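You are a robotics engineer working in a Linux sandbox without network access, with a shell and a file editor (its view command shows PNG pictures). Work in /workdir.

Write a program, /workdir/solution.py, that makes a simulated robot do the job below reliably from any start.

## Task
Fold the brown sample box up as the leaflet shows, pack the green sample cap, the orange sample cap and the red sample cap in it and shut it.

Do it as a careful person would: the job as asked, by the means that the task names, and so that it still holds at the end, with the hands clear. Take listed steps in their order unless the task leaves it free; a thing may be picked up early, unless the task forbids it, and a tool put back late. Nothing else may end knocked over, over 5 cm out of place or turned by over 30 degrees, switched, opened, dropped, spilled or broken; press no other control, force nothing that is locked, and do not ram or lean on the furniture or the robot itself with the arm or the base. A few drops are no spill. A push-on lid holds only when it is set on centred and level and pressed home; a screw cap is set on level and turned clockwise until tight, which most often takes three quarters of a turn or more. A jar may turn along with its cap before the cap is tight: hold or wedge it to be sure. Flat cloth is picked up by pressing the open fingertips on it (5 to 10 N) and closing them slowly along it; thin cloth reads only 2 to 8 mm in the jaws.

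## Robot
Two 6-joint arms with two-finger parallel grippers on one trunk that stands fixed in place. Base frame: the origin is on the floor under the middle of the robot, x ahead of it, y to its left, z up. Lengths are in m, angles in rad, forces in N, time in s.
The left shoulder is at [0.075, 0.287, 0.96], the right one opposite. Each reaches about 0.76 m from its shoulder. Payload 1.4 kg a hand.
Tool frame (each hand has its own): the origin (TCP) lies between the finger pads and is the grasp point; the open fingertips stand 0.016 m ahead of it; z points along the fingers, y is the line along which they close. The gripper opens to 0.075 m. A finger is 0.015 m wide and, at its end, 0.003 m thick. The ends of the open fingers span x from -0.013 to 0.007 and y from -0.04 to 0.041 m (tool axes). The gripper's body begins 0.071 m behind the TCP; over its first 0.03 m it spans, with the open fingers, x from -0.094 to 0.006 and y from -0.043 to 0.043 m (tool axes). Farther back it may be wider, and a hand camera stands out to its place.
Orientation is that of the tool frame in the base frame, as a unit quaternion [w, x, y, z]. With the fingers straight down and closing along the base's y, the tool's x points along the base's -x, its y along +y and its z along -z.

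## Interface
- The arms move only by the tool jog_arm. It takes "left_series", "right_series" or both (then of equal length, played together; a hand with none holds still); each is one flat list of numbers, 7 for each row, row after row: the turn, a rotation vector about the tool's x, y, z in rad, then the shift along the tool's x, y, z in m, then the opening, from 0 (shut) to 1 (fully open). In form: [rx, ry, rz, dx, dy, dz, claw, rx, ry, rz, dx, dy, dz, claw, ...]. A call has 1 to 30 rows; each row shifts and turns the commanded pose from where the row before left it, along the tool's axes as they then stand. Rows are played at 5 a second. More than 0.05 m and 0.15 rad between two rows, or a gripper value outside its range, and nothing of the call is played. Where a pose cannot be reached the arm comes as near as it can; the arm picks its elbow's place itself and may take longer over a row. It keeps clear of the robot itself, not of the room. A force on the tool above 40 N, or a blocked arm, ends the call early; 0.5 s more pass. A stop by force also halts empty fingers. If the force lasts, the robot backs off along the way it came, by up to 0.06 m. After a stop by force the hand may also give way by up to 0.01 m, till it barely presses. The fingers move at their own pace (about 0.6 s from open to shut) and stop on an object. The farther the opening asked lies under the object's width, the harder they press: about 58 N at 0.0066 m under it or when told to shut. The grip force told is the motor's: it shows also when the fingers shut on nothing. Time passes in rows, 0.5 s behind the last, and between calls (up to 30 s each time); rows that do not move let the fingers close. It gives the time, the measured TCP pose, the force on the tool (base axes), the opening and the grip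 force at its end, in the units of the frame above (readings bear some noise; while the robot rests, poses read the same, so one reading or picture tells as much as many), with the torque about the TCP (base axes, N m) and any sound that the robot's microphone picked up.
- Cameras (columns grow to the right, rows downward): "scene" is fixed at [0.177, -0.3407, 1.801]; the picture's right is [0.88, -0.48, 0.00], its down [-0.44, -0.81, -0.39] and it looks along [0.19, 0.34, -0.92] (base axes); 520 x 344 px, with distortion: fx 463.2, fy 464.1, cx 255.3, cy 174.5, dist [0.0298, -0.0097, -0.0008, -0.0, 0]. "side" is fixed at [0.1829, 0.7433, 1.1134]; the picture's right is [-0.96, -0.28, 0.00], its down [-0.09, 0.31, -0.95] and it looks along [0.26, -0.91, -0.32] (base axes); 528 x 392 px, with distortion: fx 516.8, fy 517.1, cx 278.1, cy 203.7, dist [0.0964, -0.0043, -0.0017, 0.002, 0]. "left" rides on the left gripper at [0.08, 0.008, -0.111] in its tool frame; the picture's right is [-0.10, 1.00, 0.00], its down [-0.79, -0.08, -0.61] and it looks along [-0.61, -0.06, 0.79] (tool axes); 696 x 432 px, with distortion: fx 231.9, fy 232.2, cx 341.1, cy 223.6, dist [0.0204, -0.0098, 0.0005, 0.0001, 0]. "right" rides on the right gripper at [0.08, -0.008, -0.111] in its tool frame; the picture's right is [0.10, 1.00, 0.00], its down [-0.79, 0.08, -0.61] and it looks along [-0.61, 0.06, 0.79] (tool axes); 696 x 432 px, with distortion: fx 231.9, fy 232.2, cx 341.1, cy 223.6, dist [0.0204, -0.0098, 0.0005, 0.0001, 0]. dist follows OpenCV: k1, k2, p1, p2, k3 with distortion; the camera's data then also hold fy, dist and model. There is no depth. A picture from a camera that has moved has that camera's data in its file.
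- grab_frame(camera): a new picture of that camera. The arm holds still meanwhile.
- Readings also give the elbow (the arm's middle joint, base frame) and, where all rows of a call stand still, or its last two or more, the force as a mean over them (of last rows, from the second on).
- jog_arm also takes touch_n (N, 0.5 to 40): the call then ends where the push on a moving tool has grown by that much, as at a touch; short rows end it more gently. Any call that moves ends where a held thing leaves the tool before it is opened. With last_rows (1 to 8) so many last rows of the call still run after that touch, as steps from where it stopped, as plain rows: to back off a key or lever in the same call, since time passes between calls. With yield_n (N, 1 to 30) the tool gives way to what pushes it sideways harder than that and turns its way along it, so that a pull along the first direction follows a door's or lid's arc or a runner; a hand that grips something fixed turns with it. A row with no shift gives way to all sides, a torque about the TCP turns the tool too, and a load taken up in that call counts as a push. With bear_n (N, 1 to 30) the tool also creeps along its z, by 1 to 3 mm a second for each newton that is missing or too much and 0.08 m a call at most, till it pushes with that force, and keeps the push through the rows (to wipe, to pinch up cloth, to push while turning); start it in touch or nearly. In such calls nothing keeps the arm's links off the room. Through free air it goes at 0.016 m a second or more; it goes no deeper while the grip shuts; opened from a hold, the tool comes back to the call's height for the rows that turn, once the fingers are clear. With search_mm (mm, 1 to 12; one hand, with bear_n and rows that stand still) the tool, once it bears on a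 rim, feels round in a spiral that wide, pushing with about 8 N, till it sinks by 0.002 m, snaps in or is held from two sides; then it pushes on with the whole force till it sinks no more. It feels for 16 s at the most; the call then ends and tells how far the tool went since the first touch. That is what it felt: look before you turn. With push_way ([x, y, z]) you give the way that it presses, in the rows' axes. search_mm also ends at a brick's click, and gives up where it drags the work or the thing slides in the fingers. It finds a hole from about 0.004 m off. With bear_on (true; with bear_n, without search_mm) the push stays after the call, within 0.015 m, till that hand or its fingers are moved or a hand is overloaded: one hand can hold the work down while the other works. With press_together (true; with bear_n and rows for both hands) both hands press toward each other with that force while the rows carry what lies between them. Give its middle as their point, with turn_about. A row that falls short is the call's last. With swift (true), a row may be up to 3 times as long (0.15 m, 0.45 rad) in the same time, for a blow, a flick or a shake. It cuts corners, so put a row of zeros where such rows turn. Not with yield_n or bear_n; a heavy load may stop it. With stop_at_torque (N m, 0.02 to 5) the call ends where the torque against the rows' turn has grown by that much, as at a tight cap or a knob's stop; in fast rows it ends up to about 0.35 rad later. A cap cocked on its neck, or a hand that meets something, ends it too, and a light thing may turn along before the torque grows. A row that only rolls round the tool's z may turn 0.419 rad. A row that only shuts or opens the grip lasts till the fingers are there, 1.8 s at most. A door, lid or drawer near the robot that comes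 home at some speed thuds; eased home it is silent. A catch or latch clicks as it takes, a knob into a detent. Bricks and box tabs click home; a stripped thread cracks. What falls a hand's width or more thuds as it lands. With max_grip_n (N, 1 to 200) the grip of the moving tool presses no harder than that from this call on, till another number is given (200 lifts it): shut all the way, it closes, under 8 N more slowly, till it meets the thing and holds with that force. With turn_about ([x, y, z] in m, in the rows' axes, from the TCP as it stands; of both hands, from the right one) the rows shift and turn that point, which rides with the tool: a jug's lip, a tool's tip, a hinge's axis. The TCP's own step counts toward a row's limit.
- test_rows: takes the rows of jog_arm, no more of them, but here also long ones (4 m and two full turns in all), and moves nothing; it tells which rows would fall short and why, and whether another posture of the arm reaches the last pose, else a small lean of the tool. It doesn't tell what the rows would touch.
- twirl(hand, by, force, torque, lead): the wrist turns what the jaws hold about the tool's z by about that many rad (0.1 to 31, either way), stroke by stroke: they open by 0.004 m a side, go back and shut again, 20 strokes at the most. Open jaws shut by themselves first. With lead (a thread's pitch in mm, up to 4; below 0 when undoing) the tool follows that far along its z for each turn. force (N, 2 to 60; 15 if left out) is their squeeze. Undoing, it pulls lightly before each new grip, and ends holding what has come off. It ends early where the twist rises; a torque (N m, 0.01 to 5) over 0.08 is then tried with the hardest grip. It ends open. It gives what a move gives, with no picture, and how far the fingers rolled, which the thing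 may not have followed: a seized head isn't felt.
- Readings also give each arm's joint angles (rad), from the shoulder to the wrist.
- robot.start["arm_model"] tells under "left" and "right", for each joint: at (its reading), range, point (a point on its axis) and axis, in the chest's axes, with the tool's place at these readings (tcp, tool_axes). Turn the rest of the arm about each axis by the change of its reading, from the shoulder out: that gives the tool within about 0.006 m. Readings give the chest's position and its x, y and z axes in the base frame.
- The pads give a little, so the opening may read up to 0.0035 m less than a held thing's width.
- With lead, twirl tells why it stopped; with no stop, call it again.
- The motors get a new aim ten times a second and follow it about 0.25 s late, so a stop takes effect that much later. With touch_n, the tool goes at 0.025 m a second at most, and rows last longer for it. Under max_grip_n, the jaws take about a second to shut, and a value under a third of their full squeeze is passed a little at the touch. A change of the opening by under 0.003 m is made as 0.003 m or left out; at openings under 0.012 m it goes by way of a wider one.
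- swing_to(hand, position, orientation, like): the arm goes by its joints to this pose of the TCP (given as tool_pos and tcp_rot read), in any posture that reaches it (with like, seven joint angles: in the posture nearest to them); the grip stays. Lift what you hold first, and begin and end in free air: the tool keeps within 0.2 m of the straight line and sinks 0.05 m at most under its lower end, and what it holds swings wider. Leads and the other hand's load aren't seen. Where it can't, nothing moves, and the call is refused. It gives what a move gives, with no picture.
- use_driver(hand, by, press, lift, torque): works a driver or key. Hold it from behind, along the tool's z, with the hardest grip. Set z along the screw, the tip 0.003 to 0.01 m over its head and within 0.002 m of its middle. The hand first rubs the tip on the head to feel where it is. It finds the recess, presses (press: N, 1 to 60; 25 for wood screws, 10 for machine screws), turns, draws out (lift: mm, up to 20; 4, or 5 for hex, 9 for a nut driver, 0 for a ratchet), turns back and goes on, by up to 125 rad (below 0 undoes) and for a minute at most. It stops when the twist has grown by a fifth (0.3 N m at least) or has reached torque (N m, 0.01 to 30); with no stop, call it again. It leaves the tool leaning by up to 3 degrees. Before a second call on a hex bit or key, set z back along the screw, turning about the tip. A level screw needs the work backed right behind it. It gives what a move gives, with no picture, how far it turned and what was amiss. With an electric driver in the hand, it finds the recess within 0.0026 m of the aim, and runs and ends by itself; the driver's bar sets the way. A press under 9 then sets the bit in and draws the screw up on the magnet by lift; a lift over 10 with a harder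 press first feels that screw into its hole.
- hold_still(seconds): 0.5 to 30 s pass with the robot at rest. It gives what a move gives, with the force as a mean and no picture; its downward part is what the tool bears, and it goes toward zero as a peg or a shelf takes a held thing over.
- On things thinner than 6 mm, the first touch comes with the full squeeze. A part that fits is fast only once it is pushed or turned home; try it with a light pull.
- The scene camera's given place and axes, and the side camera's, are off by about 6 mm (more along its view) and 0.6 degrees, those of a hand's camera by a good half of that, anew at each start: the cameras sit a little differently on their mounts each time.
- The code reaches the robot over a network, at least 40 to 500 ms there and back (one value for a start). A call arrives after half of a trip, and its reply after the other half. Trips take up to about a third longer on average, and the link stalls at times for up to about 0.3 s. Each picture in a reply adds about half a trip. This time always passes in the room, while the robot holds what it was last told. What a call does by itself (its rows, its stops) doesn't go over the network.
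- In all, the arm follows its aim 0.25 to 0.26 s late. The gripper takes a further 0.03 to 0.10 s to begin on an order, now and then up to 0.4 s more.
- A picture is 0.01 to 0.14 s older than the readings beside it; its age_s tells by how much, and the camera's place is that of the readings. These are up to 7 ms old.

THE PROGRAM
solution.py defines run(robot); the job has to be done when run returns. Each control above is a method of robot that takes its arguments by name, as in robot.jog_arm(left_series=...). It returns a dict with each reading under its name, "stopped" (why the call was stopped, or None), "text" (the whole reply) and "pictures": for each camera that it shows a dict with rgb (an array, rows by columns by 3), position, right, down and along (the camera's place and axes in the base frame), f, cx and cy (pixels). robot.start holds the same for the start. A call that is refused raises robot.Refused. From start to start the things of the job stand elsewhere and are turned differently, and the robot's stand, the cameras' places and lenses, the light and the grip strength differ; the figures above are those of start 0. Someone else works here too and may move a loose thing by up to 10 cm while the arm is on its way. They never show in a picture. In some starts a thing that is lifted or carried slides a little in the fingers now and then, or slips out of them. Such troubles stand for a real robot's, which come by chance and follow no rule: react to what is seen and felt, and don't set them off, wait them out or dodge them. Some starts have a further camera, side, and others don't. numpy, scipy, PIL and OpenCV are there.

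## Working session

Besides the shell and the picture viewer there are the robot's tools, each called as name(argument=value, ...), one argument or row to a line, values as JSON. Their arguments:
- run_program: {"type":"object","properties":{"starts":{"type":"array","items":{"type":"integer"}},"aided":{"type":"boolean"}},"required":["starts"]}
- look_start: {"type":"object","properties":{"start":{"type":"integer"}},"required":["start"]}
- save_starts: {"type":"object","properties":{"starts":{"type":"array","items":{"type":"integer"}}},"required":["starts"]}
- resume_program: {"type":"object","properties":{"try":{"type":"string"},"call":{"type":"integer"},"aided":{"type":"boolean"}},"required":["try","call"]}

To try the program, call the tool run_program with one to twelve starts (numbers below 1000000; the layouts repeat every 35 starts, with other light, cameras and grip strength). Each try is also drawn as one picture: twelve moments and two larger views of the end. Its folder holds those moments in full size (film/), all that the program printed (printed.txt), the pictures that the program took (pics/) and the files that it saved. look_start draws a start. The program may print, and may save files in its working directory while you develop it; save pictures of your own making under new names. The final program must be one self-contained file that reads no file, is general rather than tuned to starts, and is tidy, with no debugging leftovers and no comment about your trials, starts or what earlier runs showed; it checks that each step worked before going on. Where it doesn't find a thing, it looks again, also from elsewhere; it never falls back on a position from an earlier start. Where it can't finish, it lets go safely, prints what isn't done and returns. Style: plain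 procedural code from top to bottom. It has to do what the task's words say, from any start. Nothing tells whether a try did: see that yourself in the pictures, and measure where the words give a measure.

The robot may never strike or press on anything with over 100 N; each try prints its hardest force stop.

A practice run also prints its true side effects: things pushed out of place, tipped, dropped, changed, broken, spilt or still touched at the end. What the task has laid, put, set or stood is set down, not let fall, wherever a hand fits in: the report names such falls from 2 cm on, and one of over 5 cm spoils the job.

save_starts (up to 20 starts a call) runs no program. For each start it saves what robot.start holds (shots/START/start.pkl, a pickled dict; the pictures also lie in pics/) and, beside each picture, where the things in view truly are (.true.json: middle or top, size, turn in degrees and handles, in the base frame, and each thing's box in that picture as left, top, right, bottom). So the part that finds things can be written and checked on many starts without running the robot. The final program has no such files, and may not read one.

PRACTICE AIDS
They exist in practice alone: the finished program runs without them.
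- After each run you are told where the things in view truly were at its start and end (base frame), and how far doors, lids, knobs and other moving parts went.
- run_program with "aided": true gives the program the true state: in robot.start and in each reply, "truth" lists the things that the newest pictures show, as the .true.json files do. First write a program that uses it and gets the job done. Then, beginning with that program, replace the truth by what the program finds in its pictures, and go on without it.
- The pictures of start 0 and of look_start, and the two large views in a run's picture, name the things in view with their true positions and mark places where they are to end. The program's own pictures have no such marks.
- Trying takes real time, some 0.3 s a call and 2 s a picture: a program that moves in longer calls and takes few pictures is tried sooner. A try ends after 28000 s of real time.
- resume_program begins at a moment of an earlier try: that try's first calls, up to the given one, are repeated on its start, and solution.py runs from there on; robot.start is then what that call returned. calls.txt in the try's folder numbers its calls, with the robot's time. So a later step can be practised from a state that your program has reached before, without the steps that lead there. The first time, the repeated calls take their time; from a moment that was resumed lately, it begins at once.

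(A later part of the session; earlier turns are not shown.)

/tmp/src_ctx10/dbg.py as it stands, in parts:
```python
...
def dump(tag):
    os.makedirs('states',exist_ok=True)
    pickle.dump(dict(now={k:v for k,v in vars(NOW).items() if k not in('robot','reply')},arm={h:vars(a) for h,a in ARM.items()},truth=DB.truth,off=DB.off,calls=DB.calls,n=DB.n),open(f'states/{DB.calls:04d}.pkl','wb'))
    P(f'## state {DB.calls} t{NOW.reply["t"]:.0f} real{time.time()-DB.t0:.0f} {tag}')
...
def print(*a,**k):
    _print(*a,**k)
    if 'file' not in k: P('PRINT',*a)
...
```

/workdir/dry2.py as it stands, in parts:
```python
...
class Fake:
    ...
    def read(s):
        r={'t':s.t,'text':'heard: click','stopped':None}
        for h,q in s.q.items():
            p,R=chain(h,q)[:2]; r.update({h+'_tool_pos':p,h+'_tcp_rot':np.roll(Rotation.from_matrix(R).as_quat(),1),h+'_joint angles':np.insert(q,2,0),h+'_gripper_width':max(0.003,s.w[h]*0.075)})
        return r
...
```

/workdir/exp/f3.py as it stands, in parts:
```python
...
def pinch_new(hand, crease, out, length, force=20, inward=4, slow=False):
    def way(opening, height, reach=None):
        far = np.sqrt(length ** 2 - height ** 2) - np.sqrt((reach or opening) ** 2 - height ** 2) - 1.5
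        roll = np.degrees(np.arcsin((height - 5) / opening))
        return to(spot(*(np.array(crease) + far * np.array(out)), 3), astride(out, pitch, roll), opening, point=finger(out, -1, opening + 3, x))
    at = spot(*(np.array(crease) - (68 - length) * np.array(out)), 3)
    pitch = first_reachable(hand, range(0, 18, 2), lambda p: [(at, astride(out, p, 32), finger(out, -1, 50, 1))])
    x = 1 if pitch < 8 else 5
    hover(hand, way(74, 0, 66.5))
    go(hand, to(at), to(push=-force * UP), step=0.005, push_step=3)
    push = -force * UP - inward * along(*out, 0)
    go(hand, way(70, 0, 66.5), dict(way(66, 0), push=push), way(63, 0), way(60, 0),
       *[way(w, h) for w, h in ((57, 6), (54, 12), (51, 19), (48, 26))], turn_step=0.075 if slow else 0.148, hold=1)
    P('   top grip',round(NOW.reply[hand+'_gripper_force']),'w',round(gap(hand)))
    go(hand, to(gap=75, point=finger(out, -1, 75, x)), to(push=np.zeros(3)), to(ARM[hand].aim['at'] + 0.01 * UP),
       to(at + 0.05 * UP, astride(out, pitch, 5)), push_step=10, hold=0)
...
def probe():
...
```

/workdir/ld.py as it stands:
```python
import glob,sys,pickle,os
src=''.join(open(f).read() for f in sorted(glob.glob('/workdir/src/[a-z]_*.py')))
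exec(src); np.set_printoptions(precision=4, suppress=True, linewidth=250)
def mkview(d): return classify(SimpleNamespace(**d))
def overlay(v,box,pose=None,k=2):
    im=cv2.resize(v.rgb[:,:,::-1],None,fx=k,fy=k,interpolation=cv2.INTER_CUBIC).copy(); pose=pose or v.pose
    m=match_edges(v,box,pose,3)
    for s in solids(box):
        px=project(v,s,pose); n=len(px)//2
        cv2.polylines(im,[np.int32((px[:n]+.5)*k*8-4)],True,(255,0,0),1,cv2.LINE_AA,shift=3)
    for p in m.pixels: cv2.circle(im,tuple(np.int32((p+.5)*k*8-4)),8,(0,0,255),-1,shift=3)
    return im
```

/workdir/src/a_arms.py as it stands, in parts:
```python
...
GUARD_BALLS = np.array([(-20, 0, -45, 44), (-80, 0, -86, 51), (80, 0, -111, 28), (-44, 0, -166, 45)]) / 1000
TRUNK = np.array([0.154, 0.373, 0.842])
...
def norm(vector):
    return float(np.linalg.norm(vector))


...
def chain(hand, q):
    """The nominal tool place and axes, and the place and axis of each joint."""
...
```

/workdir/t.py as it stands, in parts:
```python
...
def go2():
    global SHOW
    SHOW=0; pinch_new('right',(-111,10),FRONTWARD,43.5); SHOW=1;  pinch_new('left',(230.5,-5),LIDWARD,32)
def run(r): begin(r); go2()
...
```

run_program(
  starts=[1,2,3,4,8,9],
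  aided=true,
)

```text
start 1: the program ran to its end; ended at 457 s after 484 calls; force stops 0; side effects: none; picture: runs/062_start1/film.png
truly, at the start (base frame, m): brown sample box middle [0.289, -0.057, 0.741], turned -52.0 degrees; sample cap middle [0.25, 0.273, 0.753], turned -121.0 degrees; brown sample box inside top [0.29, -0.056, 0.743], turned -52.0 degrees; sample cap middle [0.534, -0.185, 0.753], turned -130.0 degrees; sample cap middle [0.391, -0.27, 0.753], turned 176.0 degrees; brown sample box left back ear middle [0.282, 0.093, 0.741], turned to 0.0 degrees (shut 90.0, open 0.0); brown sample box left lid wing middle [0.355, 0.138, 0.741], turned to 0.0 degrees (shut 90.0, open 0.0); brown sample box back wall middle [0.358, -0.003, 0.741], turned to -0.0 degrees (shut 90.0, open 0.0); brown sample box left side middle [0.214, 0.039, 0.741], turned to 0.0 degrees (shut 90.0, open 0.0); brown sample box lid middle [0.422, 0.048, 0.741], turned to -0.0 degrees (shut 90.0, open 0.0); brown sample box lid flap middle [0.483, 0.096, 0.741], turned to 0.0 degrees (shut 90.0, open 0.0); brown sample box right front ear middle [0.294, -0.207, 0.741], turned to 0.0 degrees (shut 90.0, open 0.0); brown sample box right side middle [0.364, -0.153, 0.741], turned to 0.0 degrees (shut 90.0, open 0.0); brown sample box left front ear middle [0.144, -0.016, 0.741], turned to -0.0 degrees (shut 90.0, open 0.0); brown sample box right lid wing middle [0.493, -0.039, 0.741], turned to 0.0 degrees (shut 90.0, open 0.0); brown sample box front wall middle [0.22, -0.111, 0.741], turned to -0.0 degrees (shut 90.0, open 0.0)
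truly, at the end (base frame, m): brown sample box middle [0.42, -0.022, 0.741], turned 74.0 degrees; sample cap middle [0.229, 0.334, 0.753], turned -122.0 degrees; brown sample box inside top [0.418, -0.022, 0.743], turned 74.0 degrees; sample cap middle [0.535, -0.285, 0.753], turned -130.0 degrees; sample cap middle [0.592, -0.222, 0.753], turned 174.0 degrees; brown sample box right lid wing middle [0.285, 0.132, 0.743], turned to 7.2 degrees (shut 90.0, open 0.0); brown sample box left back ear middle [0.304, -0.116, 0.742], turned to 0.6 degrees (shut 90.0, open 0.0); brown sample box left side middle [0.387, -0.14, 0.742], turned to 0.2 degrees (shut 90.0, open 0.0); brown sample box right back ear middle [0.37, 0.118, 0.746], turned to 0.2 degrees (shut 90.0, open 0.0); brown sample box left front ear middle [0.472, -0.164, 0.742], turned to 0.4 degrees (shut 90.0, open 0.0); brown sample box left lid wing middle [0.224, -0.084, 0.742], turned to 0.9 degrees (shut 90.0, open 0.0); brown sample box lid flap middle [0.183, 0.045, 0.747], turned to 20.5 degrees (shut 90.0, open 0.0); brown sample box lid middle [0.257, 0.024, 0.742], turned to -0.2 degrees (shut 90.0, open 0.0); brown sample box right side middle [0.453, 0.095, 0.746], turned to 11.3 degrees (shut 90.0, open 0.0); brown sample box back wall middle [0.336, 0.001, 0.742], turned to 0.1 degrees (shut 90.0, open 0.0); leaflet middle [0.454, 0.65, 0.873], turned -90.0 degrees
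truly, parts that move: brown sample box left back ear turns from 90 (shut) to 0 (open) degrees: 0 at the start, 0 to 0.6 on the way, 0.6 at the end; brown sample box left lid wing turns from 90 (shut) to 0 (open) degrees: 0 at the start, 0 to 0.9 on the way, 0.9 at the end; brown sample box back wall turns from 90 (shut) to 0 (open) degrees: -0 at the start, -0.5 to 0.2 on the way, 0.1 at the end; brown sample box left side turns from 90 (shut) to 0 (open) degrees: 0 at the start, -0.1 to 0.2 on the way, 0.2 at the end; brown sample box lid turns from 90 (shut) to 0 (open) degrees: -0 at the start, -0.2 to 0.4 on the way, -0.2 at the end; brown sample box lid flap turns from 90 (shut) to 0 (open) degrees: 0 at the start, 0 to 49.8 on the way, 20.5 at the end; brown sample box right front ear turns from 90 (shut) to 0 (open) degrees: 0 at the start, 0 to 0.5 on the way, 0.4 at the end; brown sample box right side turns from 90 (shut) to 0 (open) degrees: 0 at the start, -0.1 to 34.5 on the way, 11.3 at the end

start 2: the program ran to its end; ended at 547 s after 511 calls; force stops 0; side effects: none; picture: runs/062_start2/film.png
truly, at the start (base frame, m): brown sample box middle [0.377, -0.04, 0.741], turned -166.0 degrees; sample cap middle [0.368, 0.231, 0.753], turned 111.0 degrees; brown sample box inside top [0.377, -0.042, 0.743], turned -166.0 degrees; sample cap middle [0.272, -0.4, 0.753], turned 124.0 degrees; sample cap middle [0.415, -0.38, 0.753], turned 139.0 degrees; brown sample box right front ear middle [0.237, 0.017, 0.741], turned to -0.0 degrees (shut 90.0, open 0.0); brown sample box front wall middle [0.356, 0.044, 0.741], turned to -0.0 degrees (shut 90.0, open 0.0); brown sample box wall top middle [0.35, 0.068, 0.741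], turned to -0.0 degrees (shut 90.0, open 0.0); brown sample box inner wall middle [0.344, 0.09, 0.741], turned to 0.0 degrees (shut 90.0, open 0.0); brown sample box right side middle [0.258, -0.069, 0.741], turned to 0.0 degrees (shut 90.0, open 0.0); brown sample box right lid wing middle [0.309, -0.234, 0.741], turned to 0.0 degrees (shut 90.0, open 0.0); brown sample box right back ear middle [0.279, -0.153, 0.741], turned to 0.0 degrees (shut 90.0, open 0.0); brown sample box lid middle [0.417, -0.205, 0.741], turned to -0.0 degrees (shut 90.0, open 0.0); brown sample box lid flap middle [0.435, -0.28, 0.741], turned to 0.0 degrees (shut 90.0, open 0.0); brown sample box back wall middle [0.397, -0.125, 0.741], turned to -0.0 degrees (shut 90.0, open 0.0); brown sample box left front ear middle [0.474, 0.075, 0.741], turned to -0.0 degrees (shut 90.0, open 0.0)
truly, at the end (base frame, m): brown sample box middle [0.401, -0.069, 0.741], turned 74.0 degrees; sample cap middle [0.274, 0.273, 0.753], turned 111.0 degrees; brown sample box inside top [0.399, -0.069, 0.743], turned 74.0 degrees; sample cap middle [0.272, -0.4, 0.753], turned 124.0 degrees; sample cap middle [0.422, -0.409, 0.753], turned 140.0 degrees; brown sample box left back ear middle [0.284, -0.162, 0.743], turned to 0.6 degrees (shut 90.0, open 0.0); brown sample box left side middle [0.367, -0.187, 0.743], turned to 3.2 degrees (shut 90.0, open 0.0); brown sample box right lid wing middle [0.267, 0.086, 0.746], turned to 15.9 degrees (shut 90.0, open 0.0); brown sample box left lid wing middle [0.204, -0.129, 0.742], turned to 0.5 degrees (shut 90.0, open 0.0); brown sample box left front ear middle [0.452, -0.211, 0.743], turned to 0.4 degrees (shut 90.0, open 0.0); brown sample box right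 back ear middle [0.351, 0.071, 0.746], turned to 0.1 degrees (shut 90.0, open 0.0); leaflet middle [0.504, 0.5, 0.873], turned -90.0 degrees; brown sample box right side middle [0.435, 0.047, 0.746], turned to 11.8 degrees (shut 90.0, open 0.0); brown sample box back wall middle [0.317, -0.045, 0.742], turned to 0.1 degrees (shut 90.0, open 0.0); brown sample box lid flap middle [0.164, -0.001, 0.742], turned to 0.4 degrees (shut 90.0, open 0.0); brown sample box lid middle [0.238, -0.022, 0.742], turned to -0.2 degrees (shut 90.0, open 0.0)
truly, parts that move: brown sample box right front ear turns from 90 (shut) to 0 (open) degrees: -0 at the start, -0 to 0.5 on the way, 0.5 at the end; brown sample box front wall turns from 90 (shut) to 0 (open) degrees: -0 at the start, -2 to 0.5 on the way, 0.5 at the end; brown sample box wall top turns from 90 (shut) to 0 (open) degrees: -0 at the start, -0.1 to 21 on the way, 4.5 at the end; brown sample box inner wall turns from 90 (shut) to 0 (open) degrees: 0 at the start, -1.5 to 13.7 on the way, -0.3 at the end; brown sample box right side turns from 90 (shut) to 0 (open) degrees: 0 at the start, -0.1 to 35 on the way, 11.8 at the end; brown sample box right lid wing turns from 90 (shut) to 0 (open) degrees: 0 at the start, 0 to 16 on the way, 15.9 at the end; brown sample box right back ear turns from 90 (shut) to 0 (open) degrees: 0 at the start, -0.1 to 0.5 on the way, 0.1 at the end; brown sample box lid turns from 90 (shut) to 0 (open) degrees: -0 at the start, -0.2 to 0.3 on the way, -0.2 at the end

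start 3: the program ran to its end; ended at 464 s after 474 calls; force stops 1, the hardest at 40 N; side effects: none; picture: runs/062_start3/film.png
truly, at the start (base frame, m): brown sample box middle [0.353, 0.03, 0.741], turned -91.0 degrees; sample cap middle [0.325, 0.279, 0.753], turned 3.0 degrees; brown sample box inside top [0.354, 0.03, 0.743], turned -91.0 degrees; sample cap middle [0.22, -0.245, 0.753], turned -51.0 degrees; sample cap middle [0.368, -0.28, 0.753], turned -111.0 degrees; brown sample box right side middle [0.35, -0.093, 0.741], turned to 0.0 degrees (shut 90.0, open 0.0); brown sample box right front ear middle [0.261, -0.09, 0.741], turned to 0.0 degrees (shut 90.0, open 0.0); brown sample box left front ear middle [0.266, 0.153, 0.741], turned to 0.0 degrees (shut 90.0, open 0.0); brown sample box front wall middle [0.265, 0.031, 0.741], turned to -0.0 degrees (shut 90.0, open 0.0); brown sample box wall top middle [0.242, 0.032, 0.741], turned to -0.0 degrees (shut 90.0, open 0.0); brown sample box inner wall middle [0.218, 0.032, 0.741], turned to 0.0 degrees (shut 90.0, open 0.0); brown sample box right back ear middle [0.437, -0.094, 0.741], turned to 0.0 degrees (shut 90.0, open 0.0); brown sample box left side middle [0.355, 0.152, 0.741], turned to 0.0 degrees (shut 90.0, open 0.0); brown sample box right lid wing middle [0.522, -0.086, 0.741], turned to 0.0 degrees (shut 90.0, open 0.0); brown sample box left back ear middle [0.442, 0.15, 0.741], turned to 0.0 degrees (shut 90.0, open 0.0); brown sample box back wall middle [0.44, 0.028, 0.741], turned to -0.0 degrees (shut 90.0, open 0.0)
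truly, at the end (base frame, m): brown sample box middle [0.428, -0.03, 0.741], turned 73.0 degrees; sample cap middle [0.264, 0.307, 0.753], turned 4.0 degrees; brown sample box inside top [0.427, -0.029, 0.743], turned 73.0 degrees; sample cap middle [0.22, -0.245, 0.753], turned -51.0 degrees; sample cap middle [0.532, -0.338, 0.753], turned -111.0 degrees; brown sample box right lid wing middle [0.297, 0.128, 0.743], turned to 5.6 degrees (shut 90.0, open 0.0); brown sample box right back ear middle [0.381, 0.111, 0.748], turned to 0.2 degrees (shut 90.0, open 0.0); brown sample box left back ear middle [0.31, -0.121, 0.746], turned to 0.3 degrees (shut 90.0, open 0.0); brown sample box left side middle [0.392, -0.146, 0.746], turned to 12.4 degrees (shut 90.0, open 0.0); brown sample box left front ear middle [0.477, -0.172, 0.746], turned to 0.4 degrees (shut 90.0, open 0.0); brown sample box left lid wing middle [0.231, -0.087, 0.742], turned to 0.8 degrees (shut 90.0, open 0.0); brown sample box lid flap middle [0.192, 0.043, 0.742], turned to 0.4 degrees (shut 90.0, open 0.0); brown sample box right side middle [0.464, 0.086, 0.748], turned to 18.5 degrees (shut 90.0, open 0.0); brown sample box lid middle [0.266, 0.02, 0.742], turned to -0.1 degrees (shut 90.0, open 0.0); leaflet middle [0.454, 0.6, 0.873], turned -90.0 degrees; brown sample box back wall middle [0.345, -0.004, 0.742], turned to 0.1 degrees (shut 90.0, open 0.0)
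truly, parts that move: brown sample box right side turns from 90 (shut) to 0 (open) degrees: 0 at the start, 0 to 46.5 on the way, 18.5 at the end; brown sample box right front ear turns from 90 (shut) to 0 (open) degrees: 0 at the start, 0 to 0.4 on the way, 0.4 at the end; brown sample box left front ear turns from 90 (shut) to 0 (open) degrees: 0 at the start, 0 to 0.5 on the way, 0.4 at the end; brown sample box front wall turns from 90 (shut) to 0 (open) degrees: -0 at the start, -1.3 to 0.8 on the way, 0.8 at the end; brown sample box wall top turns from 90 (shut) to 0 (open) degrees: -0 at the start, -0 to 2.5 on the way, 2.5 at the end; brown sample box inner wall turns from 90 (shut) to 0 (open) degrees: 0 at the start, -1.3 to 0 on the way, -0.8 at the end; brown sample box right back ear turns from 90 (shut) to 0 (open) degrees: 0 at the start, -0.1 to 0.5 on the way, 0.2 at the end; brown sample box left side turns from 90 (shut) to 0 (open) degrees: 0 at the start, -0.1 to 36 on the way, 12.4 at the end

start 4: the program ran to its end; ended at 350 s after 468 calls; force stops 1, the hardest at 40 N; side effects: none; picture: runs/062_start4/film.png
truly, at the start (base frame, m): brown sample box middle [0.437, 0.03, 0.741], turned -81.0 degrees; sample cap middle [0.423, 0.367, 0.753], turned -76.0 degrees; brown sample box inside top [0.439, 0.03, 0.743], turned -81.0 degrees; sample cap middle [0.483, -0.169, 0.753], turned -160.0 degrees; sample cap middle [0.624, -0.123, 0.753], turned 80.0 degrees; brown sample box left front ear middle [0.33, 0.136, 0.741], turned to 0.0 degrees (shut 90.0, open 0.0); brown sample box right front ear middle [0.369, -0.105, 0.741], turned to 0.0 degrees (shut 90.0, open 0.0); brown sample box wall top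 middle [0.327, 0.012, 0.741], turned to -0.0 degrees (shut 90.0, open 0.0); brown sample box left side middle [0.417, 0.15, 0.741], turned to 0.0 degrees (shut 90.0, open 0.0); brown sample box inner wall middle [0.304, 0.008, 0.741], turned to 0.0 degrees (shut 90.0, open 0.0); brown sample box front wall middle [0.351, 0.016, 0.741], turned to -0.0 degrees (shut 90.0, open 0.0); brown sample box right side middle [0.456, -0.091, 0.741], turned to 0.0 degrees (shut 90.0, open 0.0); brown sample box left back ear middle [0.503, 0.164, 0.741], turned to 0.0 degrees (shut 90.0, open 0.0); brown sample box right back ear middle [0.542, -0.077, 0.741], turned to 0.0 degrees (shut 90.0, open 0.0); brown sample box back wall middle [0.523, 0.044, 0.741], turned to -0.0 degrees (shut 90.0, open 0.0); brown sample box right lid wing middle [0.624, -0.054, 0.741], turned to 0.0 degrees (shut 90.0, open 0.0)
truly, at the end (base frame, m): brown sample box middle [0.413, -0.032, 0.741], turned 72.0 degrees; sample cap middle [0.423, 0.367, 0.753], turned -76.0 degrees; brown sample box inside top [0.411, -0.031, 0.743], turned 72.0 degrees; sample cap middle [0.602, -0.286, 0.753], turned -162.0 degrees; sample cap middle [0.637, -0.139, 0.753], turned 84.0 degrees; brown sample box right lid wing middle [0.283, 0.128, 0.742], turned to 1.0 degrees (shut 90.0, open 0.0); brown sample box right back ear middle [0.367, 0.11, 0.746], turned to 0.3 degrees (shut 90.0, open 0.0); brown sample box left back ear middle [0.293, -0.121, 0.746], turned to 0.6 degrees (shut 90.0, open 0.0); brown sample box left side middle [0.375, -0.148, 0.746], turned to 12.0 degrees (shut 90.0, open 0.0); brown sample box left front ear middle [0.46, -0.175, 0.746], turned to 0.3 degrees (shut 90.0,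 open 0.0); brown sample box left lid wing middle [0.215, -0.086, 0.742], turned to 0.8 degrees (shut 90.0, open 0.0); brown sample box lid flap middle [0.178, 0.044, 0.743], turned to 4.2 degrees (shut 90.0, open 0.0); brown sample box lid middle [0.252, 0.02, 0.742], turned to -0.4 degrees (shut 90.0, open 0.0); brown sample box right side middle [0.45, 0.084, 0.746], turned to 11.3 degrees (shut 90.0, open 0.0); brown sample box back wall middle [0.33, -0.005, 0.742], turned to 0.3 degrees (shut 90.0, open 0.0); brown sample box right front ear middle [0.534, 0.057, 0.746], turned to 0.5 degrees (shut 90.0, open 0.0)
truly, parts that move: brown sample box left front ear turns from 90 (shut) to 0 (open) degrees: 0 at the start, 0 to 0.4 on the way, 0.3 at the end; brown sample box right front ear turns from 90 (shut) to 0 (open) degrees: 0 at the start, 0 to 0.7 on the way, 0.5 at the end; brown sample box wall top turns from 90 (shut) to 0 (open) degrees: -0 at the start, -0.1 to 1.4 on the way, 0.1 at the end; brown sample box left side turns from 90 (shut) to 0 (open) degrees: 0 at the start, -0.1 to 35.7 on the way, 12 at the end; brown sample box inner wall turns from 90 (shut) to 0 (open) degrees: 0 at the start, 0 to 0.3 on the way, 0 at the end; brown sample box front wall turns from 90 (shut) to 0 (open) degrees: -0 at the start, -0.1 to 0.7 on the way, 0.7 at the end; brown sample box right side turns from 90 (shut) to 0 (open) degrees: 0 at the start, 0 to 35 on the way, 11.3 at the end; brown sample box left back ear turns from 90 (shut) to 0 (open) degrees: 0 at the start, 0 to 0.7 on the way, 0.6 at the end
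orange cap: the right hand isn't holding the cap

start 8: the program ran to its end; ended at 407 s after 495 calls; force stops 2, the hardest at 40 N; side effects: none; picture: runs/062_start8/film.png
truly, at the start (base frame, m): brown sample box middle [0.392, 0.092, 0.741], turned 159.0 degrees; sample cap middle [0.242, 0.33, 0.753], turned -109.0 degrees; brown sample box inside top [0.391, 0.091, 0.743], turned 159.0 degrees; sample cap middle [0.516, -0.111, 0.753], turned 103.0 degrees; sample cap middle [0.38, -0.232, 0.753], turned -111.0 degrees; brown sample box right lid wing middle [0.225, -0.026, 0.741], turned to 0.0 degrees (shut 90.0, open 0.0); brown sample box lid middle [0.33, -0.065, 0.741], turned to -0.0 degrees (shut 90.0, open 0.0); brown sample box right side middle [0.278, 0.137, 0.741], turned to 0.0 degrees (shut 90.0, open 0.0); brown sample box lid flap middle [0.302, -0.137, 0.741], turned to 0.0 degrees (shut 90.0, open 0.0); brown sample box right front ear middle [0.311, 0.22, 0.741], turned to -0.0 degrees (shut 90.0, open 0.0); brown sample box back wall middle [0.36, 0.011, 0.741], turned to -0.0 degrees (shut 90.0, open 0.0); brown sample box right back ear middle [0.247, 0.056, 0.741], turned to 0.0 degrees (shut 90.0, open 0.0); brown sample box front wall middle [0.424, 0.174, 0.741], turned to -0.0 degrees (shut 90.0, open 0.0); brown sample box wall top middle [0.433, 0.196, 0.741], turned to -0.0 degrees (shut 90.0, open 0.0); brown sample box left lid wing middle [0.433, -0.109, 0.741], turned to 0.0 degrees (shut 90.0, open 0.0); brown sample box inner wall middle [0.441, 0.218, 0.741], turned to 0.0 degrees (shut 90.0, open 0.0)
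truly, at the end (base frame, m): brown sample box middle [0.414, -0.033, 0.741], turned 73.0 degrees; sample cap middle [0.242, 0.33, 0.753], turned -109.0 degrees; brown sample box inside top [0.412, -0.032, 0.743], turned 73.0 degrees; sample cap middle [0.523, -0.285, 0.753], turned 103.0 degrees; sample cap middle [0.581, -0.236, 0.753], turned -105.0 degrees; brown sample box right lid wing middle [0.283, 0.126, 0.743], turned to 5.1 degrees (shut 90.0, open 0.0); brown sample box left side middle [0.377, -0.149, 0.746], turned to 13.1 degrees (shut 90.0, open 0.0); brown sample box left back ear middle [0.295, -0.122, 0.746], turned to 0.4 degrees (shut 90.0, open 0.0); brown sample box right back ear middle [0.368, 0.109, 0.742], turned to 0.3 degrees (shut 90.0, open 0.0); brown sample box left front ear middle [0.462, -0.175, 0.746], turned to 0.5 degrees (shut 90.0, open 0.0); brown sample box left lid wing middle [0.216, -0.088, 0.742], turned to 0.5 degrees (shut 90.0, open 0.0); brown sample box lid flap middle [0.178, 0.041, 0.742], turned to 0.6 degrees (shut 90.0, open 0.0); brown sample box lid middle [0.252, 0.018, 0.742], turned to -0.1 degrees (shut 90.0, open 0.0); brown sample box right side middle [0.45, 0.084, 0.742], turned to 0.2 degrees (shut 90.0, open 0.0); brown sample box back wall middle [0.33, -0.007, 0.742], turned to 0.1 degrees (shut 90.0, open 0.0); brown sample box front wall middle [0.497, -0.059, 0.742], turned to 0.6 degrees (shut 90.0, open 0.0)
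truly, parts that move: brown sample box right lid wing turns from 90 (shut) to 0 (open) degrees: 0 at the start, -0.1 to 5.1 on the way, 5.1 at the end; brown sample box lid turns from 90 (shut) to 0 (open) degrees: -0 at the start, -0.4 to 0.4 on the way, -0.1 at the end; brown sample box right side turns from 90 (shut) to 0 (open) degrees: 0 at the start, 0 to 1.3 on the way, 0.2 at the end; brown sample box lid flap turns from 90 (shut) to 0 (open) degrees: 0 at the start, 0 to 0.6 on the way, 0.6 at the end; brown sample box right front ear turns from 90 (shut) to 0 (open) degrees: -0 at the start, -0.1 to 0.3 on the way, 0.3 at the end; brown sample box back wall turns from 90 (shut) to 0 (open) degrees: -0 at the start, -0.5 to 0.4 on the way, 0.1 at the end; brown sample box right back ear turns from 90 (shut) to 0 (open) degrees: 0 at the start, -0.1 to 0.3 on the way, 0.3 at the end; brown sample box front wall turns from 90 (shut) to 0 (open) degrees: -0 at the start, -2 to 0.6 on the way, 0.6 at the end

start 9: the program ran to its end; ended at 470 s after 498 calls; force stops 1, the hardest at 40 N; side effects: none; picture: runs/062_start9/film.png
truly, at the start (base frame, m): brown sample box middle [0.405, -0.002, 0.741], turned -35.0 degrees; sample cap middle [0.306, 0.235, 0.753], turned 75.0 degrees; brown sample box inside top [0.406, -0.001, 0.743], turned -35.0 degrees; sample cap middle [0.273, -0.202, 0.753], turned -84.0 degrees; sample cap middle [0.461, -0.264, 0.753], turned 117.0 degrees; brown sample box inner wall middle [0.328, -0.113, 0.741], turned to 0.0 degrees (shut 90.0, open 0.0); brown sample box wall top middle [0.342, -0.093, 0.741], turned to -0.0 degrees (shut 90.0, open 0.0); brown sample box right front ear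 middle [0.455, -0.144, 0.741], turned to -0.0 degrees (shut 90.0, open 0.0); brown sample box front wall middle [0.355, -0.074, 0.741], turned to -0.0 degrees (shut 90.0, open 0.0); brown sample box left side middle [0.304, 0.067, 0.741], turned to 0.0 degrees (shut 90.0, open 0.0); brown sample box left front ear middle [0.254, -0.006, 0.741], turned to -0.0 degrees (shut 90.0, open 0.0); brown sample box left back ear middle [0.354, 0.138, 0.741], turned to 0.0 degrees (shut 90.0, open 0.0); brown sample box right side middle [0.505, -0.072, 0.741], turned to 0.0 degrees (shut 90.0, open 0.0); brown sample box left lid wing middle [0.41, 0.203, 0.741], turned to 0.0 degrees (shut 90.0, open 0.0); brown sample box back wall middle [0.454, 0.07, 0.741], turned to -0.0 degrees (shut 90.0, open 0.0); brown sample box lid middle [0.501, 0.137, 0.741], turned to -0.0 degrees (shut 90.0, open 0.0)
truly, at the end (base frame, m): brown sample box middle [0.417, -0.031, 0.741], turned 73.0 degrees; sample cap middle [0.262, 0.338, 0.753], turned 75.0 degrees; brown sample box inside top [0.415, -0.031, 0.743], turned 73.0 degrees; sample cap middle [0.245, -0.257, 0.753], turned -81.0 degrees; sample cap middle [0.567, -0.292, 0.753], turned 118.0 degrees; brown sample box right lid wing middle [0.285, 0.125, 0.747], turned to 20.5 degrees (shut 90.0, open 0.0); brown sample box right back ear middle [0.37, 0.111, 0.742], turned to 0.4 degrees (shut 90.0, open 0.0); brown sample box left back ear middle [0.298, -0.122, 0.746], turned to 0.6 degrees (shut 90.0, open 0.0); brown sample box left side middle [0.381, -0.148, 0.746], turned to 13.0 degrees (shut 90.0, open 0.0); brown sample box left front ear middle [0.466, -0.173, 0.746], turned to 0.4 degrees (shut 90.0, open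 0.0); brown sample box left lid wing middle [0.22, -0.088, 0.742], turned to 0.7 degrees (shut 90.0, open 0.0); brown sample box lid flap middle [0.181, 0.041, 0.742], turned to 0.5 degrees (shut 90.0, open 0.0); brown sample box lid middle [0.255, 0.018, 0.742], turned to -0.2 degrees (shut 90.0, open 0.0); brown sample box right side middle [0.453, 0.085, 0.742], turned to 0.2 degrees (shut 90.0, open 0.0); brown sample box back wall middle [0.333, -0.006, 0.742], turned to 0.1 degrees (shut 90.0, open 0.0); brown sample box right front ear middle [0.537, 0.059, 0.742], turned to 0.4 degrees (shut 90.0, open 0.0)
truly, parts that move: brown sample box inner wall turns from 90 (shut) to 0 (open) degrees: 0 at the start, -0.1 to 0.1 on the way, 0.1 at the end; brown sample box wall top turns from 90 (shut) to 0 (open) degrees: -0 at the start, -0.1 to 0.9 on the way, 0.2 at the end; brown sample box right front ear turns from 90 (shut) to 0 (open) degrees: -0 at the start, -0.1 to 0.4 on the way, 0.4 at the end; brown sample box front wall turns from 90 (shut) to 0 (open) degrees: -0 at the start, -0.1 to 0.7 on the way, 0.5 at the end; brown sample box left side turns from 90 (shut) to 0 (open) degrees: 0 at the start, -0.1 to 37.3 on the way, 13 at the end; brown sample box left front ear turns from 90 (shut) to 0 (open) degrees: -0 at the start, -0.1 to 0.5 on the way, 0.4 at the end; brown sample box left back ear turns from 90 (shut) to 0 (open) degrees: 0 at the start, 0 to 0.6 on the way, 0.6 at the end; brown sample box right side turns from 90 (shut) to 0 (open) degrees: 0 at the start, -0.1 to 0.2 on the way, 0.2 at the end
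```

resume_program(
  try="061_start12",
  call=703,
  aided=true,
)

```text
start 12: the program ran to its end; ended at 1677 s after 32 calls; force stops 0; side effects: sample pack lid is still touched; picture: runs/063_start12/film.png
truly, at the start (base frame, m): brown sample box middle [0.417, 0.109, 0.741], turned -107.0 degrees; sample cap middle [0.418, 0.438, 0.753], turned -21.0 degrees; brown sample box inside top [0.419, 0.109, 0.743], turned -107.0 degrees; sample cap middle [0.362, -0.093, 0.753], turned 27.0 degrees; sample cap middle [0.46, -0.112, 0.753], turned -33.0 degrees; brown sample box right side middle [0.381, -0.007, 0.741], turned to 0.0 degrees (shut 90.0, open 0.0); brown sample box right front ear middle [0.296, 0.019, 0.741], turned to 0.0 degrees (shut 90.0, open 0.0); brown sample box right back ear middle [0.464, -0.033, 0.741], turned to 0.0 degrees (shut 90.0, open 0.0); brown sample box left front ear middle [0.369, 0.252, 0.741], turned to 0.0 degrees (shut 90.0, open 0.0); brown sample box inner wall middle [0.289, 0.149, 0.741], turned to 0.0 degrees (shut 90.0, open 0.0); brown sample box wall top middle [0.311, 0.143, 0.741], turned to -0.0 degrees (shut 90.0, open 0.0); brown sample box front wall middle [0.334, 0.135, 0.741], turned to -0.0 degrees (shut 90.0, open 0.0); brown sample box left side middle [0.453, 0.226, 0.741], turned to 0.0 degrees (shut 90.0, open 0.0); brown sample box right lid wing middle [0.548, -0.049, 0.741], turned to 0.0 degrees (shut 90.0, open 0.0); brown sample box back wall middle [0.5, 0.084, 0.741], turned to -0.0 degrees (shut 90.0, open 0.0); brown sample box left back ear middle [0.536, 0.2, 0.741], turned to 0.0 degrees (shut 90.0, open 0.0)
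truly, at the end (base frame, m): brown sample box middle [0.357, 0.005, 0.741], turned 11.0 degrees; sample cap middle [0.344, 0.026, 0.756], turned 65.0 degrees; brown sample box inside top [0.356, 0.006, 0.743], turned 11.0 degrees; sample cap middle [0.408, -0.001, 0.756], turned 37.0 degrees; sample cap middle [0.295, -0.021, 0.756], turned 35.0 degrees; brown sample box wall top middle [0.369, -0.058, 0.783], turned to 88.9 degrees (shut 90.0, open 0.0); brown sample box lid flap middle [0.371, -0.067, 0.785], turned to 4.0 degrees (shut 90.0, open 0.0); brown sample box inner wall middle [0.368, -0.054, 0.763], turned to 90.1 degrees (shut 90.0, open 0.0); brown sample box front wall middle [0.37, -0.061, 0.762], turned to 89.3 degrees (shut 90.0, open 0.0); brown sample box lid middle [0.356, 0.009, 0.784], turned to 88.1 degrees (shut 90.0, open 0.0); brown sample box back wall middle [0.344, 0.07, 0.762], turned to 90.3 degrees (shut 90.0, open 0.0); brown sample box left front ear middle [0.294, -0.072, 0.762], turned to 89.5 degrees (shut 90.0, open 0.0); brown sample box right front ear middle [0.444, -0.043, 0.762], turned to 89.5 degrees (shut 90.0, open 0.0); brown sample box right back ear middle [0.421, 0.082, 0.762], turned to 89.7 degrees (shut 90.0, open 0.0); brown sample box left lid wing middle [0.261, -0.013, 0.769], turned to 89.5 degrees (shut 90.0, open 0.0); brown sample box right lid wing middle [0.452, 0.025, 0.769], turned to 88.9 degrees (shut 90.0, open 0.0)
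truly, parts that move: brown sample box right side turns from 90 (shut) to 0 (open) degrees: 0 at the start, 0 to 148.7 on the way, 89.5 at the end; brown sample box right front ear turns from 90 (shut) to 0 (open) degrees: 0 at the start, -30.2 to 145.5 on the way, 89.5 at the end; brown sample box right back ear turns from 90 (shut) to 0 (open) degrees: 0 at the start, -30.9 to 145.7 on the way, 89.7 at the end; brown sample box left front ear turns from 90 (shut) to 0 (open) degrees: 0 at the start, -29.8 to 145.3 on the way, 89.5 at the end; brown sample box inner wall turns from 90 (shut) to 0 (open) degrees: 0 at the start, -2.8 to 107.2 on the way, 90.1 at the end; brown sample box wall top turns from 90 (shut) to 0 (open) degrees: -0 at the start, -0.1 to 98.6 on the way, 88.9 at the end; brown sample box front wall turns from 90 (shut) to 0 (open) degrees: -0 at the start, -0.1 to 90.7 on the way, 89.3 at the end; brown sample box left side turns from 90 (shut) to 0 (open) degrees: 0 at the start, -0.1 to 148.6 on the way, 89.9 at the end
", line 285, in go
    move({hand: ways}, **options)
    ~~~~^^^^^^^^^^^^^^^^^^^^^^^^^
  File "solution.py", line 281, in move
    play({hand: [target(hand, *pair) for pair in zip(poses[hand], aims[hand])] for hand in ways}, **options)
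    ~~~~^^^^^^^^^^^^^^^^^^^^^^^^^^^^^^^^^^^^^^^^^^^^^^^^^^^^^^^^^^^^^^^^^^^^^^^^^^^^^^^^^^^^^^^^^^^^^^^^^^^^
  File "solution.py", line 1596, in play
    try: _play(targets,**kw)
         ~~~~~^^^^^^^^^^^^^^
  File "solution.py", line 258, in play
    raise Trouble(f"a move was cut short ({NOW.reply['stopped']})")
<run_path>.Trouble: a move was cut short (None)
```

```bash
cd /workdir; stat -c '%y %n' runs/062_start1/film.png runs/062_start2/film.png runs/063_start12/film.png runs/063_start12/states/* | cut -c12-19,36-; sed -e 's/LS[0-9()]* //; s/RS[0-9()]* //; s/[LR][FB]E[-0-9()]* //g; s/WT[0-9]* IW[0-9]* //; s/RW89//' runs/063_start12/out.txt | cut -c1-190 | head -40
```

```text
00:00:00 runs/062_start1/film.png
00:00:00 runs/062_start2/film.png
00:00:00 runs/063_start12/film.png
12:34:05 runs/063_start12/states/0735.pkl
come:3           t1609 r[-72 3 114] e[-10 3 -5] w0 F[1 -4 -1] l[313 32 176] e[-0 -1 6] w0 F[-2 -2 1] lid1 LF57  box[-1 -2 0.0]
hover:3          t1612 r[-67 2 50] e[-4 2 -6] w0 F[1 -0 2] lid1 LF57  box[-1 -2 0.0]
hover:4          t1613 r[-63 3 52] e[-1 3 -4] w0 F[0 -1 -2] lid1 LF57  box[-1 -2 0.0]
press:3          t1616 r[-61 -0 44] e[1 -0 -0] w0 F[-0 0 18] lid1 LF57  box[0 -2 0.0]
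get_behind:3     t1618 r[-60 -0 43] e[2 -0 -1] w0 F[-4 -0 18] FW91 lid1 LF57  box[0 -2 0.0]
come:3           t1621 l[240 -1 144] e[4 -1 -1] w0 F[-0 -0 2] FW91 lid1 LF57  box[0 -2 0.0]
get_behind:5     t1624 l[178 -4 71] e[3 -4 6] w0 F[2 0 2] FW91 lid1 LF57  box[0 -2 0.1]
push_lid_upright:3 t1627 l[67 -4 111] e[1 -4 2] w0 F[3 4 1] FW91 BW88 lid5 LF57  box[1 -2 0.1]
lower_lid:5      t1629 l[65 -3 114] e[-0 -3 6] w72 F[0 0 2] FW91 BW89 lid6 LF57  box[1 -2 0.1]
lower_lid:6      t1631 l[52 -0 109] e[2 -0 2] w72 F[5 4 2] FW91 BW91 lid14 LF57  box[1 -2 0.1]
lower_lid:6      t1632 l[37 0 102] e[2 0 2] w72 F[4 3 2] FW91 BW91 lid27 LF57  box[1 -2 0.1]
lower_lid:6      t1634 l[24 0 92] e[1 0 1] w72 F[5 3 2] FW91 BW91 lid42 LF57  box[1 -2 0.1]
lower_lid:6      t1636 l[12 -0 83] e[0 -0 4] w72 F[6 3 3] FW91 BW91 lid54 LF57  box[1 -2 0.1]
lower_lid:11     t1638 l[70 -2 35] e[0 -2 4] w72 F[8 5 4] FW91 BW91 lid58 LF57  box[1 -2 0.1]
lower_lid:11     t1640 l[69 -2 35] e[-0 -2 3] w72 F[7 4 5] FW91 BW91 lid59 LF57  box[1 -2 0.1]
tuck_flap:2      t1641 l[70 -3 32] e[1 -3 0] w72 F[2 3 4] FW91 BW91 lid62 LF57  box[1 -2 0.1]
tuck_flap:3      t1644 r[-110 -11 131] e[-0 -11 6] w0 F[-0 0 -2] BW91 lid63 LF57  box[1 -2 0.1]
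tuck_flap:4      t1646 r[-66 1 121] e[2 1 -1] w38 F[-4 5 -1] BW91 lid63 LF57  box[1 -2 0.1]
tuck_flap:6      t1648 r[-68 0 99] e[-2 0 -1] w38 F[-0 -0 2] BW91 lid63 LF57  box[1 -2 0.1]
tuck_flap:7      t1650 r[-67 -0 99] e[-1 -0 -1] w38 F[-3 3 0] BW91 lid63 LF57  box[1 -2 0.1]
tuck_flap:10     t1651 l[71 -2 30] e[1 -2 -1] w72 F[2 4 3] r[-64 -1 93] e[-0 -1 3] w38 F[3 -4 0] BW91 lid64 LF57  box[1 -2 0.1]
tuck_flap:10     t1653 l[73 -2 29] e[3 -2 -3] w72 F[1 2 2] r[-67 3 82] e[-4 3 3] w38 F[2 -4 0] BW91 lid65  box[1 -2 0.1]
tuck_flap:10     t1654 l[77 0 26] e[7 0 -5] w72 F[1 3 1] r[-63 -0 71] e[-3 -0 1] w38 F[3 -4 0] BW90 lid70  box[6 -4 0.5]
tuck_flap:10     t1656 l[76 0 26] e[7 0 -5] w72 F[2 2 1] r[-62 -1 58] e[-7 -1 -5] w38 F[-1 1 4] BW90 lid77 LF60  box[7 -4 1.0]
tuck_flap:10     t1657 l[77 1 26] e[7 1 -6] w72 F[4 1 1] r[-60 -1 57] e[-5 -1 -5] w38 F[0 -2 2] BW89 lid77 LF63  box[7 -4 1.0]
tuck_flap:10     t1659 l[77 1 26] e[7 1 -6] w72 F[3 0 2] r[-59 0 51] e[-4 0 -3] w38 F[-0 -1 3] BW89 lid80 LF66  box[7 -4 1.0]
tuck_flap:10     t1660 l[77 2 26] e[7 2 -6] w72 F[2 1 -0] r[-60 -1 49] e[-4 -1 5] w38 F[-2 -1 7] BW90 lid80 LF64  box[7 -4 1.4]
tuck_flap:11     t1662 r[-60 -0 48] e[-4 -0 4] w38 F[-4 -1 8] FW91 BW90 lid80 LF64  box[7 -4 1.4]
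close_lid:3      t1665 r[-57 -1 49] e[6 -1 5] w38 F[-4 5 12] BW90 lid87 LF22  box[6 -3 1.4]
draw_back:2      t1675 l[81 -12 64] e[-9 -12 13] w72 F[-2 -3 -0] BW90 lid88 LF4  box[6 -4 1.8]
  !! 1676.8 ['left hand out of reach, approached as far as the arm can: row 2 (row 2: the arm would meet the other arm; short by 0.014 m and 0.017 rad)']
lift_off:1       t1677 l[87 -3 69] e[0 0 0] w72 F[-0 2 -2] BW90 lid88 LF4  box[6 -4 1.8]
Traceback (most recent call last):
  File "solution.py", line 1664, in guarded
    try: f()
         ~^^
  File "solution.py", line 1719, in <lambda>
    if robot.start['t']>100: resume(robot,'061_start12'); guarded(lambda:(close_lid(),survey({"back": (30, 94), "lid": (-10, 100)}, ({}, dict(back=88, lid=94, flap=84), dict(back=55, lid=55,
                                                                          ~~~~~~~~~^^
  File "solution.py", line 1517, in close_lid
```

```bash
cd /workdir; for s in 1 2 3 4 8 9; do echo == $s; grep -h "RESULT\|top grip\|trouble\|!!" runs/062_start$s/out.txt | cut -c1-110 | tr '\n' '|' | sed 's/RESULT//g; s/   top grip/g/g'; echo; done
```

```text
== 1
g 0 w 47| top right var 0 0 1|g 0 w 47| top right var 0 1 2|g 0 w 47| flap left var 1 0 4|g 0 w 48| flap left var 1 1 20|g 0 w 47| right wing left var 2 0 6|g 0 w 47| right wing left var 2 1 7|g 2 w 48| right side left var 0 0 11|g 0 w 48| left side right var 1 0 0|g 0 w 48| left side right var 1 1 0|
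== 2
g 0 w 46| top right var 1 0 1|g 2 w 49| top right var 1 1 4|g 0 w 47| flap left var 2 0 0|g 0 w 48| flap left var 2 1 0|g 0 w 47| right wing left var 0 0 4|g 0 w 47| right wing left var 0 1 16|g 3 w 49| right side left var 1 0 12|g 0 w 48| left side right var 2 0 0|g 0 w 47| left side right var 2 1 3|
== 3
g 0 w 47| top right var 0 0 2|  !! 196.7 ['stopped in row 5 (right hand): the force on the tool passed its limit at 40 N (the readings are f|trouble a move was cut short (stopped in row 5 (right hand): the force on the tool passed its limit at 40 N (t|g 0 w 48| flap left var 1 0 1|g 0 w 49| flap left var 1 1 0|g 0 w 48| right wing left var 2 0 2|g 0 w 47| right wing left var 2 1 6|g 0 w 48| right side left var 0 0 11|g 1 w 48| right side left var 0 1 18|g 1 w 48| left side right var 1 0 12|
== 4
  !! 160.8 ['stopped in row 9 (right hand): the force on the tool passed its limit at 40 N (the readings are f|trouble a move was cut short (stopped in row 9 (right hand): the force on the tool passed its limit at 40 N (t|g 0 w 46| flap left var 1 0 0|g 0 w 46| flap left var 1 1 6|g 0 w 47| right wing left var 2 0 0|g 0 w 47| right wing left var 2 1 1|g 3 w 48| right side left var 0 0 11|g 3 w 48| left side right var 1 0 12|
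== 8
g 0 w 46| top right var 1 0 1|g 0 w 48| top right var 1 1 4|  !! 214.9 ['stopped in row 5 (left hand): the force on the tool passed its limit at 40 N (the readings are fr|trouble a move was cut short (stopped in row 5 (left hand): the force on the tool passed its limit at 40 N (th|g 0 w 47| right wing left var 0 0 5|  !! 289.9 ['stopped in row 2 (left hand): the force on the tool passed its limit at 40 N (the readings are fr|trouble a move was cut short (stopped in row 2 (left hand): the force on the tool passed its limit at 40 N (th|g 0 w 48| right side left var 1 0 1|g 0 w 46| right side left var 1 1 0|g 0 w 47| left side right var 2 0 1|g 3 w 49| left side right var 2 1 13|
== 9
g 0 w 47| top right var 2 0 1|g 0 w 48| top right var 2 1 1|  !! 231.6 ['stopped in row 5 (left hand): the force on the tool passed its limit at 40 N (the readings are fr|trouble a move was cut short (stopped in row 5 (left hand): the force on the tool passed its limit at 40 N (th|g 0 w 47| right wing left var 1 0 9|g 0 w 48| right wing left var 1 1 20|g 0 w 47| right side left var 2 0 0|g 0 w 47| right side left var 2 1 0|g 0 w 47| left side right var 0 0 3|g 2 w 49| left side right var 0 1 13|
```

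```bash
cd /workdir; for s in 8 9; do grep -h "^pinch_new:1[0-2]\|TRIAL\|!!\|^hover:4" runs/062_start$s/out.txt | sed -e 's/[LR][FB]E[-0-9()]* //g' | awk '/TRIAL/{p=1} p' | cut -c1-110 | sed 's/pinch_new//; s/  */ /g' | sed -n '1,48p' | grep -v "^hover" ; done | head -80
```

```text
TRIAL top right var 1 0
:11 t180 r[-100 8 1] e[4 -2 -2] w46 F[-6 3 21] box[-1 -2 -0.2]
TRIAL top right var 1 1
:11 t198 r[-101 10 2] e[3 -0 -1] w48 F[-6 2 21] WT21 IW14 box[-3 -2 -0.0]
TRIAL flap left var 2 0
 !! 214.9 ['stopped in row 5 (left hand): the force on the tool passed its limit at 40 N (the readings are fr
:11 t215 l[211 -2 3] e[0 0 0] w61 F[0 -1 5] box[0 -2 -0.4]
TRIAL right wing left var 0 0
:11 t276 l[168 -73 3] e[-2 2 0] w47 F[5 -4 22] WT4 LF1 RW5 box[-6 -1 -0.1]
TRIAL right wing left var 0 1
 !! 289.9 ['stopped in row 2 (left hand): the force on the tool passed its limit at 40 N (the readings are fr
:11 t290 l[171 -76 3] e[0 0 0] w70 F[0 -0 4] WT4 LF1 box[-5 -3 0.0]
TRIAL right side left var 1 0
:11 t322 l[18 -88 3] e[-2 4 0] w48 F[4 -5 22] RS1 LF1 box[-5 1 -0.4]
TRIAL right side left var 1 1
:11 t341 l[17 -87 3] e[-3 4 0] w46 F[5 -6 22] WT4 LF1 box[-5 1 -0.3]
TRIAL left side right var 2 0
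:11 t359 r[17 90 2] e[-3 -1 -1] w47 F[2 4 15] LS1 WT4 LF1 box[-5 -1 0.3]
TRIAL left side right var 2 1
:11 t377 r[21 92 2] e[1 0 -1] w49 F[2 3 18] LS38 LF1 box[-5 2 0.2]
TRIAL top right var 2 0
:11 t196 r[-103 8 2] e[1 -2 -1] w47 F[-2 4 16] box[1 -0 0.2]
TRIAL top right var 2 1
:11 t213 r[-103 11 2] e[1 1 -1] w48 F[-4 5 16] box[-3 -1 -0.0]
TRIAL flap left var 0 0
 !! 231.6 ['stopped in row 5 (left hand): the force on the tool passed its limit at 40 N (the readings are fr
:11 t232 l[209 -3 3] e[0 0 0] w58 F[0 -0 4] box[1 -1 0.0]
TRIAL right wing left var 1 0
:11 t298 l[168 -75 2] e[-2 0 -1] w47 F[4 -6 21] RS0 RW9 box[-2 -2 0.1]
TRIAL right wing left var 1 1
:11 t318 l[171 -74 3] e[1 0 -0] w48 F[4 -6 21] RW48 box[-2 -2 -0.1]
TRIAL right side left var 2 0
:11 t352 l[17 -89 3] e[-3 3 0] w47 F[5 -2 16] box[-1 -2 -0.1]
TRIAL right side left var 2 1
:11 t371 l[18 -89 3] e[-2 2 0] w47 F[5 -2 18] box[-2 -3 -0.0]
TRIAL left side right var 0 0
:11 t390 r[18 87 2] e[-2 -5 -1] w47 F[2 7 21] LS3 box[-2 -2 0.5]
TRIAL left side right var 0 1
:11 t410 r[18 88 2] e[-2 -3 -1] w49 F[1 8 22] LS37 box[-1 1 0.4]
```

```bash
cd /workdir; cat > t.py <<'E'
exec(open('ld.py').read())
import glob,collections
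rows=[]
for f in sorted(glob.glob('runs/062_start*/probe.pkl')):
    res,err=pickle.load(open(f,'rb'))
    for h,q,t in res:
        p,R,O,A=chain(h,q); out=np.maximum(np.abs(p+GUARD_BALLS[:,:3]@R.T)-TRUNK,0); m=(np.linalg.norm(out,axis=1)-GUARD_BALLS[:,3]).min()
        k='ok' if 'every row' in t else 'row1' if 'row 1' in t else 'body' if "robot's body" in t else 'other:'+t[30:90]
        rows.append((f[8:15],h,k,m,p,R,q,t))
print(collections.Counter((r[0],r[2][:40]) for r in rows))
for s in sorted({r[0] for r in rows}):
    ok=np.array([r[3] for r in rows if r[0]==s and r[2]=='ok']); bad=np.array([r[3] for r in rows if r[0]==s and r[2]=='body'])
    print(s,'ok min',np.sort(ok)[:4]*1e3,'bad max',np.sort(bad)[-8:]*1e3)
pickle.dump(rows,open('probe.pkl','wb'))
E
python3 t.py
```

```text
Counter({('_start1', 'ok'): 223, ('_start3', 'ok'): 220, ('_start4', 'ok'): 219, ('_start9', 'ok'): 219, ('_start8', 'ok'): 215, ('_start2', 'ok'): 212, ('_start2', 'body'): 48, ('_start8', 'body'): 45, ('_start4', 'body'): 41, ('_start9', 'body'): 41, ('_start3', 'body'): 40, ('_start1', 'body'): 37})
_start1 ok min [-2.7932 -0.8737 -0.5501 -0.0315] bad max [23.5496 28.9152 30.1163 35.4736 43.9328 45.4407 49.2691 60.3681]
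_start2 ok min [-5.5748 -1.5636  0.3741  2.59  ] bad max [16.9148 17.4392 30.2959 30.6463 33.4152 36.5827 47.4883 54.5042]
_start3 ok min [-1.884   2.2569  2.813   7.7569] bad max [15.2118 17.4754 19.1873 29.9525 32.3173 34.781  44.203  52.9397]
_start4 ok min [-6.3279 -1.3464  4.2945  5.72  ] bad max [29.6834 32.8749 35.3311 36.9247 39.4954 40.916  45.9169 80.6434]
_start8 ok min [-7.9658 -7.9122 -4.9467 -1.3236] bad max [14.0901 15.7427 16.3251 18.256  22.3913 26.8487 39.0021 45.2582]
_start9 ok min [-1.9937 -0.9276  0.0851  3.4937] bad max [ 7.5611  7.6234 13.1016 25.6563 32.4911 46.3459 47.5242 51.2685]
```

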